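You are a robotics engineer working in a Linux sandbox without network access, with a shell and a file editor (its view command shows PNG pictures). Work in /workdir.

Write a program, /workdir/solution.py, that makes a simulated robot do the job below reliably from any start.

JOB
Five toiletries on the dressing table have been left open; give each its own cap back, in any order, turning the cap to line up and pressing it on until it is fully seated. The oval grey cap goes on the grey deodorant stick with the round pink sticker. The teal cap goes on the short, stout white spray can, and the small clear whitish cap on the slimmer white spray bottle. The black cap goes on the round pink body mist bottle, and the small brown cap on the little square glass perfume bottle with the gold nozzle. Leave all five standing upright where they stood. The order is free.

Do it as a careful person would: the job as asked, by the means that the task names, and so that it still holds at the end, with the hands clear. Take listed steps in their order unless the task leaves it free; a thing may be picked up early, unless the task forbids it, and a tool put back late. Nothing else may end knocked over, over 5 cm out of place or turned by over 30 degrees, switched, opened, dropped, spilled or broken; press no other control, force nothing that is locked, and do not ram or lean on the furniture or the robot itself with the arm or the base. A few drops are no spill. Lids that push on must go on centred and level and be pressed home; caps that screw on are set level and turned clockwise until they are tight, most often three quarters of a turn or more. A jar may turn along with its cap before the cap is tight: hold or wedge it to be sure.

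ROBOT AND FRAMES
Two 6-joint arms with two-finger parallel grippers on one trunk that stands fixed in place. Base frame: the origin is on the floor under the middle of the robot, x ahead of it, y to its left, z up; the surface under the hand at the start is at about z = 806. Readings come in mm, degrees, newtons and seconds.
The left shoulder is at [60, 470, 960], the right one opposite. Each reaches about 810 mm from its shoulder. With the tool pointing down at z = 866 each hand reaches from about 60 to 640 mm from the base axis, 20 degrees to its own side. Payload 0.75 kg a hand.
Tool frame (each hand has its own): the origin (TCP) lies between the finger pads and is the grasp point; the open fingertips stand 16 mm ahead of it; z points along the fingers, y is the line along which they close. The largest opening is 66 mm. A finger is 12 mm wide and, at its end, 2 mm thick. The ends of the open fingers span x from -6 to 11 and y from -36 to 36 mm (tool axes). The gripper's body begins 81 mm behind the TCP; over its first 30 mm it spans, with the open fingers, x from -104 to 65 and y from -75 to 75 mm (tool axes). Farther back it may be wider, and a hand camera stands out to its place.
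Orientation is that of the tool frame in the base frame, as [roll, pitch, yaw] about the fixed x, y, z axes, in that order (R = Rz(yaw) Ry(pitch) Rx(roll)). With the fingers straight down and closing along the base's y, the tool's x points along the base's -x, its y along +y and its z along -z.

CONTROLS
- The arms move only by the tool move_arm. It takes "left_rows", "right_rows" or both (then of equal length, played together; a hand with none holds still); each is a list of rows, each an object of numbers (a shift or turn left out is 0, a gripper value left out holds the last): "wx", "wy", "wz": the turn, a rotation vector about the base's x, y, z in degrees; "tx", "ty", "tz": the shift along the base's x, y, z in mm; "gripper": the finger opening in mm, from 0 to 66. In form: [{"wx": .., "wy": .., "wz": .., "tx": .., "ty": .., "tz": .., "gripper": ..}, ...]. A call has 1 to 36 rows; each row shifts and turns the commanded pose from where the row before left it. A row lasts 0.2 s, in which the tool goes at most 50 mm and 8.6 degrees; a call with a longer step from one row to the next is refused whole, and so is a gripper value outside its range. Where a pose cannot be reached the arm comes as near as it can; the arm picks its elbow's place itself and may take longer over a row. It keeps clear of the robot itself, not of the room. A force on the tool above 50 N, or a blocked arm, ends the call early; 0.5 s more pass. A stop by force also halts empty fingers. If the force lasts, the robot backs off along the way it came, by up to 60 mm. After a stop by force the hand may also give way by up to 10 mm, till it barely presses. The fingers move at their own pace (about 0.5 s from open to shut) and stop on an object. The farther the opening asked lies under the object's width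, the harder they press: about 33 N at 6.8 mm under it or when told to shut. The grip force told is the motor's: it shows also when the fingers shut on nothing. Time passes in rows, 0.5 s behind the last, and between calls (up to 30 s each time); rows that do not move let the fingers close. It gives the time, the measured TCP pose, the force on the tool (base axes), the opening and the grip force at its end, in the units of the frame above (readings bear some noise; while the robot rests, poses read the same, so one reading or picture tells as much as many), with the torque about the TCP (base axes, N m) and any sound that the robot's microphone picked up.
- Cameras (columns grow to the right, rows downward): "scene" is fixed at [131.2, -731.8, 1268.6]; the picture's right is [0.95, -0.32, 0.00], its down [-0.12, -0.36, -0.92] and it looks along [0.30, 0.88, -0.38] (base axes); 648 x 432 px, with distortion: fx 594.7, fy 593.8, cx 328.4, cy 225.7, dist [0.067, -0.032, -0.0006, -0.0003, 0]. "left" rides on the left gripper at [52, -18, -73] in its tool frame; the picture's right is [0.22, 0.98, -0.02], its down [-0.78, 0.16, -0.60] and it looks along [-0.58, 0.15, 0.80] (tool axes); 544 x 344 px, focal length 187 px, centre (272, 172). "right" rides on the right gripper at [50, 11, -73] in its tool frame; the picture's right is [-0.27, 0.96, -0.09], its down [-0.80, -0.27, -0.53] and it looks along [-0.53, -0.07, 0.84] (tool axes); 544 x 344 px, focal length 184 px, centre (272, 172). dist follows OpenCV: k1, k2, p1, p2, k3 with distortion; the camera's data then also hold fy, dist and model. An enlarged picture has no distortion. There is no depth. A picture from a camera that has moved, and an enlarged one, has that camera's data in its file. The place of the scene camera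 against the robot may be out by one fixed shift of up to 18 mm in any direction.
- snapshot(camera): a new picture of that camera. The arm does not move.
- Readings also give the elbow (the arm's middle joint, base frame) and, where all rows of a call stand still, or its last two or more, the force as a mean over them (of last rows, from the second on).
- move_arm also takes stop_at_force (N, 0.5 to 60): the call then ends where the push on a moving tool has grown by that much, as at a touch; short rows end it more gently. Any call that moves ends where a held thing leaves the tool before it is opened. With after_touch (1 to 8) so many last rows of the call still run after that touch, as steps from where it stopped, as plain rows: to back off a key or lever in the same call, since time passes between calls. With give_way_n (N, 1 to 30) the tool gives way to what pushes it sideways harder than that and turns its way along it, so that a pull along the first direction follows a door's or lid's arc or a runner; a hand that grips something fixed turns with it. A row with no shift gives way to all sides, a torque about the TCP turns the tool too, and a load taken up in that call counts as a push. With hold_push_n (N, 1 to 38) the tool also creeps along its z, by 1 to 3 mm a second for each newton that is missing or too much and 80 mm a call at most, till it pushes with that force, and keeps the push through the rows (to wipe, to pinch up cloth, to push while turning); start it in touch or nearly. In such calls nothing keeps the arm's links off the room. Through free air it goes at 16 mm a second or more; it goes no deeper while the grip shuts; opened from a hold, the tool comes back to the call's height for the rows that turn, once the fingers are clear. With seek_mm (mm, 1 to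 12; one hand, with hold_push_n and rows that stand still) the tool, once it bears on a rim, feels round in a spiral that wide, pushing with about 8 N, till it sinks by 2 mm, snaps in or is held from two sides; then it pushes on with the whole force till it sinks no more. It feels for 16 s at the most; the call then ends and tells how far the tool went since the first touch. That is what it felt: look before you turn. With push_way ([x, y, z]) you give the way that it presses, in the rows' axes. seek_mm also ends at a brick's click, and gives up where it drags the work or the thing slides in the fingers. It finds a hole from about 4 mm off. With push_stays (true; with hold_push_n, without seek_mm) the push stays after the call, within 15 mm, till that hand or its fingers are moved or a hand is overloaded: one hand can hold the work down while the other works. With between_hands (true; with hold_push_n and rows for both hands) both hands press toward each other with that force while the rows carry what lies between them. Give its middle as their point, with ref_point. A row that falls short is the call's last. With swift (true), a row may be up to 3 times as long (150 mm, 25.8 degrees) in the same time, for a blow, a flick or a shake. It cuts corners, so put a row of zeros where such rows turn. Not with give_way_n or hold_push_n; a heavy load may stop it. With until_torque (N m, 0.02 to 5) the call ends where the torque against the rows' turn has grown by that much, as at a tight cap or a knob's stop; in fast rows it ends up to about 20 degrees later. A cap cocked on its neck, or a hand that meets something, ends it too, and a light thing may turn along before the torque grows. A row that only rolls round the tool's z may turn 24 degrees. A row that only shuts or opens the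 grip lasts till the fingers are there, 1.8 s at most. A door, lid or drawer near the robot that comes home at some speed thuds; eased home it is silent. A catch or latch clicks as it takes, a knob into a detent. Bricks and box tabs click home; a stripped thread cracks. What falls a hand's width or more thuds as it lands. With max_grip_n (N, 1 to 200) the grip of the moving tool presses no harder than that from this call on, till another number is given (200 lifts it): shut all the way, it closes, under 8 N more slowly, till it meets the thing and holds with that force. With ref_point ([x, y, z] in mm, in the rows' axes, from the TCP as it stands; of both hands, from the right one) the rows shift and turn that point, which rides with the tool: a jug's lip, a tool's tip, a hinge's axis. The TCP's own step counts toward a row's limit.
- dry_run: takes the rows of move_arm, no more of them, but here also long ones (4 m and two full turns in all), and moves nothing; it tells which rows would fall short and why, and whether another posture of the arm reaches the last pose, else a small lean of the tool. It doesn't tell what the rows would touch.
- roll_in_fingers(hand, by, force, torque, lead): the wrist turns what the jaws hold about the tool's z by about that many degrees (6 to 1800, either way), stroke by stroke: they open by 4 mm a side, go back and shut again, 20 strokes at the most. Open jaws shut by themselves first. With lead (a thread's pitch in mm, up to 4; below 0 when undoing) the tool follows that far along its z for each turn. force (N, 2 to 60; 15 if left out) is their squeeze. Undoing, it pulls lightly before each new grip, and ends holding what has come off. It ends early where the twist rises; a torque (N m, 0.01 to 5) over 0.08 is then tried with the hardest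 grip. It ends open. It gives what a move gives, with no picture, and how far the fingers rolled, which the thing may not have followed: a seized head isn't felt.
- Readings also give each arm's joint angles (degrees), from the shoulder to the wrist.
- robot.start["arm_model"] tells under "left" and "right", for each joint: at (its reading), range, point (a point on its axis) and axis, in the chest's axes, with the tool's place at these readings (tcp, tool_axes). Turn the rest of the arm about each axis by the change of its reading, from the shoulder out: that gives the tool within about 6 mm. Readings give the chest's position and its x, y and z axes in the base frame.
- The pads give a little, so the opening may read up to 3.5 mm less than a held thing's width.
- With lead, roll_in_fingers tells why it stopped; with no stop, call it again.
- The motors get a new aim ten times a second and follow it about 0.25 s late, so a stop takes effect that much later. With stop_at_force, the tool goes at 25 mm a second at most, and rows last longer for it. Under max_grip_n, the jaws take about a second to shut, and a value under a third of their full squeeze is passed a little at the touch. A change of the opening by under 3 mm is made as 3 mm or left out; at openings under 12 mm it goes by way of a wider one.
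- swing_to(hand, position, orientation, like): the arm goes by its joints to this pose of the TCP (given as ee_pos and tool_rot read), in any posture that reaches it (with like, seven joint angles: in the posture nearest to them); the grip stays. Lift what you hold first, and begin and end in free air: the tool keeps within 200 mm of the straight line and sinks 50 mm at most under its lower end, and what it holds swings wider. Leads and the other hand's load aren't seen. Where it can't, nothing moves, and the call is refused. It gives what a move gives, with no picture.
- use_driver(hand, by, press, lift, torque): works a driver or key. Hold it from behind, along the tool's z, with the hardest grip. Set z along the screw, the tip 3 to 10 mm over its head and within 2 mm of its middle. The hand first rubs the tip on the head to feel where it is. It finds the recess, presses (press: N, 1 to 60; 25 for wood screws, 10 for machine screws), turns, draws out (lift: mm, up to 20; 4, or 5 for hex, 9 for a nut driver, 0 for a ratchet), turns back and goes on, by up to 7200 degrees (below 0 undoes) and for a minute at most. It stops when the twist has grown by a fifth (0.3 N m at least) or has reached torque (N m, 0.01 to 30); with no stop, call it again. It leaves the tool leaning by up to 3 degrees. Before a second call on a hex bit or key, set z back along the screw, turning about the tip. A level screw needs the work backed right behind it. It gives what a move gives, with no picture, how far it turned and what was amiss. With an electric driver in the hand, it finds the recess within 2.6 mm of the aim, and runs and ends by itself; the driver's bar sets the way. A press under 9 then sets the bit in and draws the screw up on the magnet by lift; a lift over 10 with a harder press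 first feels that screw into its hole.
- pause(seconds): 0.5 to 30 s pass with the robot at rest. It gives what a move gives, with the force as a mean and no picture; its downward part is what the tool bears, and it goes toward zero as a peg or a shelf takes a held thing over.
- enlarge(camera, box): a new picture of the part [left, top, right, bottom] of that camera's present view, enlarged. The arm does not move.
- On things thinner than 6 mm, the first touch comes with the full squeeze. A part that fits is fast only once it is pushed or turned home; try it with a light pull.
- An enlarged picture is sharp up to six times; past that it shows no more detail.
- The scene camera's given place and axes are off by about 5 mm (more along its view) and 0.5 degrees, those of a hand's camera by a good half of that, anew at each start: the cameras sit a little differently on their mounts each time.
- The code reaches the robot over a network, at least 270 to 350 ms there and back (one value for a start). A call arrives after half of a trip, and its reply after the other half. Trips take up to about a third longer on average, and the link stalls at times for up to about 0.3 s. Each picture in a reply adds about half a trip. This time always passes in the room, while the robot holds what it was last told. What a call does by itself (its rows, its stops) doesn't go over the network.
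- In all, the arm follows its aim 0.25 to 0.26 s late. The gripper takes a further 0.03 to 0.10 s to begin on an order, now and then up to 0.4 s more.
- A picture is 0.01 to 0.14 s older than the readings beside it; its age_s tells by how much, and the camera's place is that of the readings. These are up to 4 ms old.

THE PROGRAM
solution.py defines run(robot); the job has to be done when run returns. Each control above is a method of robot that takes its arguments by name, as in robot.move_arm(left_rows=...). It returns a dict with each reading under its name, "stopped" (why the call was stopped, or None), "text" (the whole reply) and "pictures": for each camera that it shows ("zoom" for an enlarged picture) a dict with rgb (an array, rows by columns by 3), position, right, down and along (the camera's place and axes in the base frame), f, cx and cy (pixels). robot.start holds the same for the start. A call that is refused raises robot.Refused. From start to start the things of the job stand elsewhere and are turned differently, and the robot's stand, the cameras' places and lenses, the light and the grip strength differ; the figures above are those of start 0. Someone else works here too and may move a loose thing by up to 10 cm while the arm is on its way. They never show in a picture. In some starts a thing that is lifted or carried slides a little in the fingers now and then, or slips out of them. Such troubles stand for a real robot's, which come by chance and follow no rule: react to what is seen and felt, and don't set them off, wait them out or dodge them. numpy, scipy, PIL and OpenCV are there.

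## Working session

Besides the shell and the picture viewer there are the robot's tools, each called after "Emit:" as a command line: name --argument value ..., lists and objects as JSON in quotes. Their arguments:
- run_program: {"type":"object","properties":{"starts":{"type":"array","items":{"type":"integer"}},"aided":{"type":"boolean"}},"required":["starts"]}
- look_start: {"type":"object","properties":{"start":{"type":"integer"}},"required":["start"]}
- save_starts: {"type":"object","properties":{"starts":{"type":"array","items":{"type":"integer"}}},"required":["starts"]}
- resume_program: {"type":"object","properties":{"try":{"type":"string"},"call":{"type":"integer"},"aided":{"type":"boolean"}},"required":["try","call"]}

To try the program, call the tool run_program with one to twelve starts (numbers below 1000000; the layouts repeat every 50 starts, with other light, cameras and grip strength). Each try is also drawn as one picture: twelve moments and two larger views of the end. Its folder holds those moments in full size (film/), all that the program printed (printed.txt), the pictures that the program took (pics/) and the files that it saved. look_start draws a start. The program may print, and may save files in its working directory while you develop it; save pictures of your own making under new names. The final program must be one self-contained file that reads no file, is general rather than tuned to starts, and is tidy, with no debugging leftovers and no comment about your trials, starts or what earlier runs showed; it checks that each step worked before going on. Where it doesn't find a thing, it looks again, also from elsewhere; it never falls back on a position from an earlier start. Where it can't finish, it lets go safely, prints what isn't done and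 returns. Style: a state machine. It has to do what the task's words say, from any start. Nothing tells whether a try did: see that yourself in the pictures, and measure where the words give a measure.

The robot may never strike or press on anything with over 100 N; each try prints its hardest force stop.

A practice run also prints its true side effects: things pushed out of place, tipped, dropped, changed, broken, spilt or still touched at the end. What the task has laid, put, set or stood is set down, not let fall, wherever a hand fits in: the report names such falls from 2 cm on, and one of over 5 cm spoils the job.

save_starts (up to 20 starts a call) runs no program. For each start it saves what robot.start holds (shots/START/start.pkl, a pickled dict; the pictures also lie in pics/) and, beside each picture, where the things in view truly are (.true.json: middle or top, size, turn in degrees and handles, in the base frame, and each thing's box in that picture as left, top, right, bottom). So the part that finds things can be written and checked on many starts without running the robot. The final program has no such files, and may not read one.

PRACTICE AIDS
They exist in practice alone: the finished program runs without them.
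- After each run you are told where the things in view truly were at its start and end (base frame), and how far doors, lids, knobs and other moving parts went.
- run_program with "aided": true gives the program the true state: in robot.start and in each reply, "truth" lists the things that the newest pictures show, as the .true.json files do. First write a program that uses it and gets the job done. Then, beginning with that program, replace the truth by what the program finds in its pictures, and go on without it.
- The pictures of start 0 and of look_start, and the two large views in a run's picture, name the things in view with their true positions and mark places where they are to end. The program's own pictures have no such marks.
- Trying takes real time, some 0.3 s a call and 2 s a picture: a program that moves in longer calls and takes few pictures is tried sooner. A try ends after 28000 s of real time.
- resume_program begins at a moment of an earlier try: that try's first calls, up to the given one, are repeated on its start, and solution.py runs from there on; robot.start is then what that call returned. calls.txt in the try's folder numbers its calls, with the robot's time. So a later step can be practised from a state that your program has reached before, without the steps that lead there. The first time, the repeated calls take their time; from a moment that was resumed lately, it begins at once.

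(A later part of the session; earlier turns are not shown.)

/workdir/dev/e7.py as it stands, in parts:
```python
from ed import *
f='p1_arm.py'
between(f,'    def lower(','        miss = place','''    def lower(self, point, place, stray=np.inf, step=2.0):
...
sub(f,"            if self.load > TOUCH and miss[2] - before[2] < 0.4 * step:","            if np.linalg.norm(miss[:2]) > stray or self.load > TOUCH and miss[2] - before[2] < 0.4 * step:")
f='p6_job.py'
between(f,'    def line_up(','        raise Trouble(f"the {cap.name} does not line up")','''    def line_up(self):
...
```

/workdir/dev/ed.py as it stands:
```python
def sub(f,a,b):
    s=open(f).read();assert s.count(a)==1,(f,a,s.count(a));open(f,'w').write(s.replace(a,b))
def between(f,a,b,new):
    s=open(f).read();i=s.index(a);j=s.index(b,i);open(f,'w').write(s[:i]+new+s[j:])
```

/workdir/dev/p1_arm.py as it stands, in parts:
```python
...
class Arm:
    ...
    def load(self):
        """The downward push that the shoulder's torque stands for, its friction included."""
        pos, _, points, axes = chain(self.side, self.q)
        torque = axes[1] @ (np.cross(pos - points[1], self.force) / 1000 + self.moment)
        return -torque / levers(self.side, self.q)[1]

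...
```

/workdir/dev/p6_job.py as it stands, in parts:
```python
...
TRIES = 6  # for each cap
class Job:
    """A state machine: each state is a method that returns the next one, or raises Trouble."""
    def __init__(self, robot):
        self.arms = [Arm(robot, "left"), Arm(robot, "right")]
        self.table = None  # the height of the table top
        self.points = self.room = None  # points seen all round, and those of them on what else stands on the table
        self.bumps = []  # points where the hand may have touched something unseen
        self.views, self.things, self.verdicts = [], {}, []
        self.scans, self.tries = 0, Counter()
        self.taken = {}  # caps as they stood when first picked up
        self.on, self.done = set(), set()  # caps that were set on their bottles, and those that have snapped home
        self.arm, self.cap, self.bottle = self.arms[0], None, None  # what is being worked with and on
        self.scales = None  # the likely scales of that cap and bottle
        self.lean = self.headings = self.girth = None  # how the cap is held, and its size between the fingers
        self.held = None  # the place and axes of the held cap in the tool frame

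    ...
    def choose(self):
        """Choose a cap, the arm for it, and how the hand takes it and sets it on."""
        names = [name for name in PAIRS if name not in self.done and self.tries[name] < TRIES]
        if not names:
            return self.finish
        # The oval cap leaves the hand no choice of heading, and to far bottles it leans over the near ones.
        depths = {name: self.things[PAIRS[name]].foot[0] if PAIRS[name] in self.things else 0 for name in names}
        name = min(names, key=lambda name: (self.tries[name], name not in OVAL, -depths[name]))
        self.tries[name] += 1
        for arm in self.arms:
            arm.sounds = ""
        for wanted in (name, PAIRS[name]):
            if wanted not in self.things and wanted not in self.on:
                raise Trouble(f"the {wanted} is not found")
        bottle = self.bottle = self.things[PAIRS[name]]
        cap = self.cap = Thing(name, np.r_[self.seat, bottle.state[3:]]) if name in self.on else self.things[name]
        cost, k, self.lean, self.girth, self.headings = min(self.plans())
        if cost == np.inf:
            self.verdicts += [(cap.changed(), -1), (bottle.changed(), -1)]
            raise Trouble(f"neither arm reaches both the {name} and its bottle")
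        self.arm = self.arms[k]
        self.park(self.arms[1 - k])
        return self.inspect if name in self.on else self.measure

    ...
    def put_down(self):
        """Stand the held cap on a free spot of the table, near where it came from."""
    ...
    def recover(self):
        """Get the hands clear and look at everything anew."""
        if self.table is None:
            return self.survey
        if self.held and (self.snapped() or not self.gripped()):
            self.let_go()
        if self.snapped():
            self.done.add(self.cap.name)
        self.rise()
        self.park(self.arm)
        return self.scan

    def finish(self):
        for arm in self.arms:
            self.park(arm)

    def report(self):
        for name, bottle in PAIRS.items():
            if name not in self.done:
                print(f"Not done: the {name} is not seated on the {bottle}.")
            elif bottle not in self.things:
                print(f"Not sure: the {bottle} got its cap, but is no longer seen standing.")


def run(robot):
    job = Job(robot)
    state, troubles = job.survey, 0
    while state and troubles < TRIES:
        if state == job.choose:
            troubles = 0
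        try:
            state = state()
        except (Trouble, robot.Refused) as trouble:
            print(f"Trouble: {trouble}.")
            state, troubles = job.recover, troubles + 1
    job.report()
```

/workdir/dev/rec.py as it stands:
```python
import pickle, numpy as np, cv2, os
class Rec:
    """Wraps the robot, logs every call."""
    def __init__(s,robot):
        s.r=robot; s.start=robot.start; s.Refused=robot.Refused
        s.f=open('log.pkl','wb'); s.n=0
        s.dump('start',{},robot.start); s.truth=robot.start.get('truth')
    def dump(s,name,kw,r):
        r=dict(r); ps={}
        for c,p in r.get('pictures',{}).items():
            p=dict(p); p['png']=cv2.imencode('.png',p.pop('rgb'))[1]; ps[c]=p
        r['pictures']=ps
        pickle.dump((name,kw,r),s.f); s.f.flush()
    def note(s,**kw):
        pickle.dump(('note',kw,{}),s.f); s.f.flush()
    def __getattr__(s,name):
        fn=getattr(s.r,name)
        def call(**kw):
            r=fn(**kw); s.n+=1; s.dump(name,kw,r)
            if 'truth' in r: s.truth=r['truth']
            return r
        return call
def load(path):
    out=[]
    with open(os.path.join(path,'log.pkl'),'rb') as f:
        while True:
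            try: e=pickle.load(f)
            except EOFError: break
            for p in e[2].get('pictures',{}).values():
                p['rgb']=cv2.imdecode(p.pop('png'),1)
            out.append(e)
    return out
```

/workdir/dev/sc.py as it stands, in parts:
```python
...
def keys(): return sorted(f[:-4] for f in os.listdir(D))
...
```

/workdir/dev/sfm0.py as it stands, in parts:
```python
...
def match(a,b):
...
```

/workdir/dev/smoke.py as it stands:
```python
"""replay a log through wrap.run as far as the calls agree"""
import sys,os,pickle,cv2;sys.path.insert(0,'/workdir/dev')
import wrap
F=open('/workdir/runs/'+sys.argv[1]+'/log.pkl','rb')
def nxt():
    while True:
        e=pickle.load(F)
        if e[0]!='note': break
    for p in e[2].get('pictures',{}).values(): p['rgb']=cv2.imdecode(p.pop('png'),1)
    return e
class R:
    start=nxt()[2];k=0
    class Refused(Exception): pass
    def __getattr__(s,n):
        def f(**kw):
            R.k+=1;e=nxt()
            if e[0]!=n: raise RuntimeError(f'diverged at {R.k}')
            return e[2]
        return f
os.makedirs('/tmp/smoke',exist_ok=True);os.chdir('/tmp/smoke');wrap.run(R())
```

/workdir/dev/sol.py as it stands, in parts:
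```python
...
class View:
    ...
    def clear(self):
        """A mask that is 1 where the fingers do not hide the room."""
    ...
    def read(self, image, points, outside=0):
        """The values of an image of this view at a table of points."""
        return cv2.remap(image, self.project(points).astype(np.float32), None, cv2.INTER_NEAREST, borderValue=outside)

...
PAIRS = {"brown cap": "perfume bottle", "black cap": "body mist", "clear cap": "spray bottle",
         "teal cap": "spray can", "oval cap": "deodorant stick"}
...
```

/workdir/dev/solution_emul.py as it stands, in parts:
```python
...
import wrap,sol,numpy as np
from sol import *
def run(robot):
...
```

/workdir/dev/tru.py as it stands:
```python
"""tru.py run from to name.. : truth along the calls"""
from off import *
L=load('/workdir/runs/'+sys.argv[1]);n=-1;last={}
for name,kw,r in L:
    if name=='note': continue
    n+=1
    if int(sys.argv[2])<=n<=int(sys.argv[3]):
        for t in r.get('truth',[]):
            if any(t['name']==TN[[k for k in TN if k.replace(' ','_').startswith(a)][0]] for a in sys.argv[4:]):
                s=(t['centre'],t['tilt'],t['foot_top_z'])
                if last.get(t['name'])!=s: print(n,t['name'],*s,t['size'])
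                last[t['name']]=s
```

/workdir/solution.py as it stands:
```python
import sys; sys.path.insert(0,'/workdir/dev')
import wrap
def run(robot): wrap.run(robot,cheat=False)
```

```bash
cd /workdir/dev; python3 tru.py 033_start17 187 198 spray_can teal | cut -c1-220; python3 tru.py 033_start6 233 250 clear | cut -c1-200; python3 - <<'E'
from off import *
L=[e for e in load('/workdir/runs/033_start6') if e[0]!='note']
for n in (235,236): print(L[n][2]['left_ee_pos'],L[n][2]['left_grip_width'],L[n][2].get('heard'))
print([round(r['tz'],1) for r in L[236][1]['left_rows']]); print(L[236][2]['text'][:400])
L=[e for e in load('/workdir/runs/033_start17') if e[0]!='note']
for n in range(188,197): print(n,L[n][2]['left_ee_pos'],L[n][2]['left_tool_rot'],L[n][2]['left_force'],L[n][2]['left_grip_width'],L[n][2].get('heard'))
E
```

```text
187 dry shampoo can [536.0, 357.0, 746.0] 0 [706.0, 787.0] [30.0, 30.0, 81.0]
187 dry shampoo can cap [535.0, 358.0, 813.0] 0 [796.0, 830.0] [31.0, 31.0, 34.0]
188 dry shampoo can cap [535.0, 358.0, 812.0] 0 [795.0, 828.0] [31.0, 31.0, 34.0]
189 dry shampoo can cap [536.0, 358.0, 809.0] 0 [792.0, 826.0] [31.0, 31.0, 34.0]
190 dry shampoo can cap [535.0, 358.0, 808.0] 0 [791.0, 825.0] [31.0, 31.0, 34.0]
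191 dry shampoo can cap [534.0, 358.0, 805.0] 0 [788.0, 821.0] [31.0, 31.0, 34.0]
192 dry shampoo can cap [534.0, 358.0, 802.0] 0 [785.0, 819.0] [31.0, 31.0, 34.0]
193 dry shampoo can [530.0, 358.0, 748.0] 5 [705.0, 790.0] [30.0, 30.0, 81.0]
193 dry shampoo can cap [534.0, 357.0, 800.0] 0 [783.0, 817.0] [31.0, 31.0, 34.0]
194 dry shampoo can [533.0, 358.0, 746.0] 0 [706.0, 787.0] [30.0, 30.0, 81.0]
194 dry shampoo can cap [534.0, 357.0, 798.0] 0 [781.0, 815.0] [31.0, 31.0, 34.0]
195 dry shampoo can cap [533.0, 358.0, 798.0] 0 [781.0, 815.0] [31.0, 31.0, 34.0]
233 small face mist cap [370.0, 56.0, 783.0] 0 [768.0, 798.0] [23.0, 23.0, 30.0]
234 small face mist cap [371.0, 55.0, 783.0] 0 [768.0, 798.0] [23.0, 23.0, 30.0]
236 small face mist cap [368.0, 57.0, 783.0] 0 [768.0, 798.0] [23.0, 23.0, 30.0]Traceback (most recent call last):
  File "<stdin>", line 3, in <module>
KeyError: 'left_ee_pos'
```

```bash
cd /workdir/dev; cat p2_view.py; cat build.py
```

```text
# ------------------------------------------------------------------ pictures

FINGER = np.array([(x, y, z) for z, xs, ys in ((17, (-7, 7), (-1, 4)), (-52, (-27, 27), (-1, 20)),
                                              (-66, (-27, 27), (-1, 26))) for x in xs for y in ys], float)
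FINGER_FACES = ConvexHull(FINGER).equations


def crosses(faces, eye, points):
    """Which of the lines from the eye to the points pass through a convex solid."""
    at_eye, at_end = faces[:, :3] @ eye + faces[:, 3], points @ faces[:, :3].T + faces[:, 3]
    share = at_eye / (at_eye - at_end + 1e-9)
    enter = np.where(at_eye > 0, np.where(at_end > 0, 2, share), 0).max(1, initial=0)
    return enter < np.where((at_eye <= 0) & (at_end > 0), share, 1).min(1, initial=1)


def camera_axes(picture):
    return Rotation.from_matrix(np.c_[picture["right"], picture["down"], picture["along"]]).as_matrix()


class View:
    """A picture of a hand camera, with the camera's true pose as far as it is calibrated."""

    def __init__(self, arm, picture):
        self.arm, self.rgb, self.width = arm, picture["rgb"], arm.width
        self.focal = picture["f"]
        self.centre = np.array([picture["cx"], picture["cy"]]) - 0.5
        rot = camera_axes(picture) @ arm.mount[1].T
        self.q = inverse(arm.side, picture["position"] - rot @ arm.mount[0], rot)
        self.covers = []  # the faces of convex solids that hide what is behind them
        self.ground = None  # the colour of the table top
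        self.place()

    def place(self):
        self.tool = pos, rot = self.arm.pose(self.q)
        shift, axes = self.arm.camera_mount()
        self.pos, self.rot = pos + rot @ shift, rot @ axes

    def project(self, points):
        local = (points - self.pos) @ self.rot
        return local[..., :2] / np.maximum(local[..., 2:], 1.0) * self.focal + self.centre

    def scale_at(self, point):
        return self.focal / np.linalg.norm(point - self.pos)

    def rays(self, pixels):
        return unit(np.c_[(pixels - self.centre) / self.focal, np.ones(len(pixels))]) @ self.rot.T

    @cached_property
    def clear(self):
        """A mask that is 1 where the fingers do not hide the room."""
        mask = np.ones(self.rgb.shape[:2], np.uint8)
        pos, rot = self.tool
        for sign in (1, -1):
            corners = (FINGER + [0, self.width / 2, 0]) * [1, sign, 1]
            hull = cv2.convexHull(self.project(corners @ rot.T + pos).round().astype(np.int32))
            cv2.fillConvexPoly(mask, hull, 0)
        return cv2.erode(mask, np.ones((9, 9), np.uint8))

    def sees(self, points):
        """Which points lie in the picture, hidden neither by a finger nor by another thing."""
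        pixels = self.project(points)
        seen = np.all((pixels > 3) & (pixels < np.array(self.rgb.shape[1::-1]) - 4), 1)
        pos, rot = self.tool
        for sign in (1, -1):
            eye, ends = ((p - pos) @ rot * [1, sign, 1] - [0, self.width / 2, 0] for p in (self.pos, points))
            seen &= ~crosses(FINGER_FACES, eye, ends + 5 * unit(eye - ends))
        for faces in self.covers:
            seen &= ~crosses(faces, self.pos, points)
        return seen

    def read(self, image, points, outside=0):
        """The values of an image of this view at a table of points."""
        return cv2.remap(image, self.project(points).astype(np.float32), None, cv2.INTER_NEAREST, borderValue=outside)

    def note_ground(self, table):
        top = np.dstack(np.meshgrid(np.arange(290, 510, 12), np.arange(-260, 340, 12), table))
        colours = self.read(self.smooth, top)[self.read(self.clear, top) > 0]
        self.ground = np.median(colours if len(colours) > 20 else self.smooth[self.clear > 0], 0)

    def tints(self, points):
        """Brightness, redness and yellowness against the table top, in logs of ratios."""
        ratios = (self.read(self.smooth, points, self.ground.tolist()) + 8) / (self.ground + 8)
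        return np.log(ratios) @ np.array([[1 / 3, 1, 0], [1 / 3, -1, 1], [1 / 3, 0, -1]])

    @cached_property
    def smooth(self):
        return cv2.GaussianBlur(self.rgb.astype(np.float32), None, 0.8)

    @cached_property
    def grain(self):
        """The directions of the edges round each pixel, as the cosine and sine of twice their angle."""
        dx, dy = (cv2.Sobel(self.smooth, -1, k, 1 - k) / 8 for k in (1, 0))
        xx, yy, xy = (dx * dx).sum(2), (dy * dy).sum(2), (dx * dy).sum(2)
        field = np.dstack([xx - yy, 2 * xy]) * (self.clear / (xx + yy + 20))[..., None]
        return cv2.GaussianBlur(field, None, 1.5)

    def edges_near(self, pixels, normals, reach):
        """For each pixel the best edge within reach along its normal, and how plain it is, from 0 to 1."""
        if not len(pixels):
            return pixels, np.zeros(0)
        across = np.arange(-np.ceil(reach) - 1, np.ceil(reach) + 1.1, 0.5)
        lines = pixels[:, None] + across[:, None] * normals[:, None]
        sideways = 1.5 * (normals[:, ::-1] * [1, -1])[:, None]
        strips = np.array([cv2.remap(self.smooth, (lines + k * sideways).astype(np.float32), None, cv2.INTER_LINEAR,
                                     borderMode=cv2.BORDER_REPLICATE) for k in (-1, 0, 1)])
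        mean = strips.mean(0)
        rise = np.sum((mean[:, 2:] - mean[:, :-2]) ** 2, -1)
        askew = np.sum((strips[2] - strips[0])[:, 1:-1] ** 2, -1) / 9
        plain = (rise / (rise + 8 * askew + 6))[:, 1:-1]
        before, here, after = (np.sqrt(rise[:, k:rise.shape[1] - 2 + k]) for k in range(3))
        across = across[2:-2]
        plain *= (here >= before) & (here > after)
        best = np.arange(len(pixels)), np.argmax(plain * here**0.4 * np.exp(-0.7 * (across / reach) ** 2), 1)
        finer = 0.25 * (before - after)[best] / np.minimum((before + after - 2 * here)[best], -1e-6)
        return pixels + (across[best[1]] + np.clip(finer, -0.25, 0.25))[:, None] * normals, plain[best]

    @cached_property
    def features(self):
        """SIFT features, taken in a stereographic copy, which keeps shapes at the wide edges."""
        def source(pixels):
            flat = (pixels - [320, 240]) / 300
            return flat / (1 - np.sum(flat**2, -1, keepdims=True) / 4) * self.focal + self.centre

        lookup = source(np.dstack(np.meshgrid(np.arange(640), np.arange(480)))).astype(np.float32)
        grey = (255 * (cv2.cvtColor(self.rgb, cv2.COLOR_RGB2GRAY) / 255) ** 0.6).astype(np.uint8)
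        grey = cv2.remap(grey, lookup, None, cv2.INTER_CUBIC, borderMode=cv2.BORDER_REPLICATE)
        mask = cv2.remap(self.clear, lookup, None, cv2.INTER_NEAREST)
        sift = cv2.SIFT_create(1000, contrastThreshold=0.008, enable_precise_upscale=True)
        found, codes = sift.detectAndCompute(grey, cv2.erode(mask, np.ones((9, 9), np.uint8)))
        codes = np.zeros((0, 128), np.float32) if codes is None else codes
        return source(np.array([k.pt for k in found]).reshape(-1, 2)), np.sqrt(codes / codes.sum(1, keepdims=True))


# --------------------------------------------------------------- calibration

def match_features(a, b, gate):
    """Pairs of features that look alike and whose rays meet within gate (radians)."""
    (pixels_a, codes_a), (pixels_b, codes_b) = a.features, b.features
    if min(len(pixels_a), len(pixels_b)) < 2:
        return np.zeros((0, 2), int)
    planes = unit(np.cross(b.pos - a.pos, a.rays(pixels_a)))
    alike = (codes_a @ codes_b.T) * (np.abs(planes @ b.rays(pixels_b).T) < gate)
    i, j = np.arange(len(pixels_a)), alike.argmax(1)
    best, mutual = alike[i, j], alike.argmax(0)[j] == i
    alike[i, j] = 0
    good = mutual & (best > 0.92) & (1 - best < 0.55 * (1 - alike.max(1)))
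    return np.c_[i, j][good]


def triangulate(origins, rays, track):
    """For each track the point nearest to its rays, and how firmly they fix it."""
    across = np.eye(3) - rays[:, :, None] * rays[:, None, :]
    gather = coo_matrix((np.ones(len(track)), (track, np.arange(len(track))))).tocsr()
    normal = (gather @ across.reshape(-1, 9)).reshape(-1, 3, 3) + 1e-9 * np.eye(3)
    moment = gather @ (across @ origins[:, :, None])[:, :, 0]
    return np.linalg.solve(normal, moment[:, :, None])[:, :, 0], normal


def calibrate(arms, views):
    """Find the arms' errors that make the views agree; gives the points seen in the room."""
    first = np.cumsum([0] + [len(v.features[0]) for v in views])
    owner = np.repeat(np.arange(len(views)), np.diff(first))
    pixel = 1 / views[0].focal

    def all_rays():
        return np.array([v.pos for v in views])[owner], np.vstack([v.rays(v.features[0]) for v in views])

    def all_matches(gate):
        return np.vstack([match_features(a, b, gate) + first[[i, j]]
                          for i, a in enumerate(views) for j, b in enumerate(views[:i])
                          if 25 < np.linalg.norm(a.pos - b.pos) < 330]).T

    def assume(x):
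        for arm, errors in zip(arms, x.reshape(len(arms), -1)):
            arm.errors = errors * Arm.ERROR_SIZES
        for view in views:
            view.place()

    def adjust(misfit, scale):
        def residuals(x):
            assume(x)
            off = misfit() / scale
            return np.r_[np.sign(off) * np.sqrt(np.log1p(off**2)), x]

        begin = np.concatenate([arm.errors / Arm.ERROR_SIZES for arm in arms])
        assume(least_squares(residuals, begin, ftol=1e-4, max_nfev=20).x)

    def ray_gaps():
        origins, rays = all_rays()
        return np.sum(unit(np.cross(origins[right] - origins[left], rays[left])) * rays[right], 1)

    def point_gaps():
        origins, rays = (part[used] for part in all_rays())
        return unit(triangulate(origins, rays, track)[0][track] - origins) - rays

    assume(np.zeros(len(arms) * len(Arm.ERROR_SIZES)))
    left, right = all_matches(0.15)
    if len(left) < 200:
        raise Trouble("the hand cameras show too little to calibrate the arms")
    for scale in (6, 1.5):
        adjust(ray_gaps, scale * pixel)
    left, right = all_matches(8 * pixel)
    close = np.abs(ray_gaps()) < 1.5 * pixel
    links = coo_matrix((np.ones(close.sum()), (left[close], right[close])), (len(owner),) * 2)
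    label = connected_components(links, directed=False)[1]
    used = np.arange(len(owner))
    for limit in (3, 1.3):
        while True:
            used = used[np.bincount(label[used])[label[used]] >= 3]
            track = np.unique(label[used], return_inverse=True)[1]
            gaps = np.linalg.norm(point_gaps(), axis=1)
            worst = np.zeros(len(track))
            np.maximum.at(worst, track, gaps)
            if worst.max() <= limit * pixel:
                break
            used = used[gaps <= np.maximum(0.8 * worst[track], limit * pixel)]
        adjust(lambda: point_gaps().ravel(), 0.4 * pixel)
    points, firmness = triangulate(*(part[used] for part in all_rays()), track)
    return points[np.linalg.eigvalsh(firmness)[:, 0] > 0.01]


import glob,ast,builtins,re
src=''.join(open(f).read() for f in sorted(glob.glob('/workdir/dev/p[0-9]_*.py'))).rstrip()+'\n'
open('/workdir/dev/sol.py','w').write(src)
import symtable
t=ast.parse(src)
defs={n.name for n in ast.walk(t) if isinstance(n,(ast.FunctionDef,ast.ClassDef))}
attrs=defs|{n.attr for n in ast.walk(t) if isinstance(n,ast.Attribute) and isinstance(n.ctx,ast.Store)}|{'ERROR_SIZES'}
for n in ast.walk(t):
    if isinstance(n,ast.Attribute) and re.search(r'(^|\.)(self|arm|cap|bottle|thing|view|job|shown|other)$',ast.unparse(n.value)) and n.attr not in attrs: print('ATTR?',n.lineno,ast.unparse(n))
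top=symtable.symtable(src,'s','exec');G={s.get_name() for s in top.get_symbols() if s.is_assigned() or s.is_imported() or s.is_namespace()}|set(dir(builtins))
def walk(s):
    for y in s.get_symbols():
        if y.is_global() and y.get_name() not in G and s.get_name()!='top': print('NAME?',s.get_name(),y.get_name())
    for c in s.get_children(): walk(c)
walk(top)
for d in (G-set(dir(builtins)))|defs:
    if len(re.findall(r'\b'+d+r'\b',src))<2 and d!='run': print('unused',d)
for i,l in enumerate(src.split('\n')):
    if len(l)>120: print('long',i+1)
```

```bash
cd /workdir/dev; python3 - <<'E'
import glob,re,numpy as np
from off import *
for d in sorted(glob.glob('/workdir/runs/02[1-7]_*')+glob.glob('/workdir/runs/033_*')):
    if '026_' in d or '025_' in d: continue
    try: txt=open(d+'/out.txt').read().split('\n')
    except: continue
    out=[];last=None
    for l in txt:
        m=re.match(r'#(\d+) (CARRY|LINE_UP|SET_ON) cpu\d+ (\w+) cap .*\[([^\[\]]*)\] [\d.]+$',l)
        if m:
            h=np.array(m[4].split(),float)
            if m[2]!='CARRY' and last is not None and np.linalg.norm(h-last)>1.5: out.append(f'{m[3]}:{m[2]}@{m[1]}:{np.linalg.norm(h-last):.1f}')
            last=h
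    if out: print(d[14:],*out)
L=[e for e in load('/workdir/runs/033_start6') if e[0]!='note']
print(L[236][2].keys())
print([round(r['tz'],1) for r in L[236][1]['left_rows']])
for n in (235,236): print({k:v for k,v in L[n][2].items() if k in('left_ee_pos','left_pos','heard','clock','left')})
E
```

```text
021_start0 brown:SET_ON@107:2.7
021_start5 black:SET_ON@171:3.0 teal:SET_ON@305:1.5
021_start8 brown:SET_ON@107:1.8 teal:SET_ON@303:2.0
023_start14 oval:SET_ON@163:6.3
023_start15 clear:SET_ON@715:2.2
023_start18 teal:LINE_UP@180:5.5
023_start6 oval:LINE_UP@98:2.8 brown:LINE_UP@318:2.0
024_start1027 oval:LINE_UP@98:2.0
024_start1028 oval:LINE_UP@97:1.7 brown:LINE_UP@250:1.5 black:LINE_UP@396:3.5
027_start19 oval:LINE_UP@98:2.0 clear:LINE_UP@172:10.2
dict_keys(['stopped', 'text', 'clock', 'left_ee_pos', 'left_tool_rot', 'left_force', 'left_moment', 'left_grip_width', 'left_grip_force', 'left_joint angles', 'left_elbow', 'right_ee_pos', 'right_tool_rot', 'right_force', 'right_moment', 'right_grip_width', 'right_grip_force', 'right_joint angles', 'right_elbow', "left joints allow a turn about the tool's z of", 'chest position', 'chest axes', 'stopped in row 6 (left hand)', 'truth', 'pictures'])
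[21.8, 13.5, 20.9, 25.7, 27.3, 25.6, 20.9, 13.6, 4.7, 0.0]
{}
{'clock': 459.9, 'left_ee_pos': [372.1, 44.2, 900.3]}
```

```bash
cd /workdir/dev; python3 - <<'E'
from ed import sub,between
doc='''"""Give five open toiletries their caps back.

The hand cameras look over the table from many places. The views calibrate the arms and show the
bottles and caps, which are found by their outlines and colours. Each cap is gripped gently, lined
up over its bottle by close pictures, set on, and pressed with the shut fingertips until it snaps.

    survey -> scan -> choose -> measure -> pick -> carry -> line_up -> set_on -> press -> confirm
    confirm -> choose, and choose -> finish when no cap is left
    any trouble -> recover -> scan -> put_down (if a cap is still held) -> choose
    choose -> inspect (a cap that sits on its bottle but has not snapped) -> press or pick
    recover -> give_up when trouble follows trouble

Lengths are in mm and places in the base frame, unless said otherwise.
"""

'''
s=open('p1_arm.py').read();open('p1_arm.py','w').write(doc+s)
sub('p6_job.py','''        self.scans, self.tries = 0, Counter()
''','''        self.scans, self.troubles, self.tries = 0, 0, Counter()
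''')
sub('p6_job.py','''        self.tries[name] += 1
''','''        self.tries[name] += 1
        self.troubles = 0
''')
sub('p6_job.py','''        """Get the hands clear and look at everything anew."""
''','''        """Get the hands clear and look at everything anew."""
        self.troubles += 1
        if self.troubles > TRIES:
            return self.give_up
''')
sub('p6_job.py','''    def finish(self):
''','''    def give_up(self):
        """Put down what is still held, and stop."""
        if self.held and self.troubles < 2 * TRIES:
            self.put_down()

    def finish(self):
        """Take the hands well clear."""
''')
s=open('p6_job.py').read();i=s.index('def run(robot)')
open('p6_job.py','w').write(s[:i]+'''def run(robot):
    job = Job(robot)
    state = job.survey
    while state:
        try:
            state = state()
        except (Trouble, robot.Refused) as trouble:
            print(f"Trouble: {trouble}.")
            state = job.recover
    job.report()
''')
sub('p6_job.py','''    def report(self):
''','''    def report(self):
        print(f"{len(self.done)} of {len(PAIRS)} caps have snapped home.")
''')
E
python3 build.py; timeout 560 python3 smoke.py 033_start1032 2>&1 | tail -3; tail -3 /tmp/smoke/out.txt | cut -c1-200; sed -i 's/from sol import/from sol_027 import/' clr.py; head -20 clr.py
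```

```text
250 ['346092', '175392']
400 ['346092', '177584']
done 5 
#422 CHOOSE cpu75 brown cap right 15 [-1.91 29.93] [ 30.89  -3.64 112.1   -2.05  54.56  -3.51]  0.0
#422 FINISH cpu75 brown cap right 15 [-1.91 29.93] [ 30.89  -3.64 112.1   -2.05  54.56  -3.51]  0.0
5 of 5 caps have snapped home.
"""true clearance of the hand to other things (truth as cylinders)"""
from off import *
def stream(p):
    F=open(p+'/log.pkl','rb')
    while True:
        try: yield pickle.load(F)
        except Exception: return
if __name__=='__main__':
  for p in sorted(sum((glob.glob(f'/workdir/runs/{a}*') for a in sys.argv[2:]),[])):
    T={};E=[];n=-1;st=None
    for name,kw,r in stream(p):
        if name=='note':
            if 'errors' in kw: st=kw
            continue
        n+=1
        for t in r.get('truth',[]): T.setdefault(t['name'],t)
        if name=='start':
            for q in r['pictures'].values(): q['rgb']=cv2.imdecode(q['png'],1)
            A={s:Arm(Fake(r),s) for s in('left','right')}
        if name=='move_arm':
```

```bash
cd /workdir/dev; sed -i '2a from sol_027 import clearance' clr.py; timeout 560 python3 clr.py 18 033 2>&1 | cut -c1-250 | tail -20; cp sol.py ../solution.py; cp sol.py sol_034.py
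```

```text
(no output)
```

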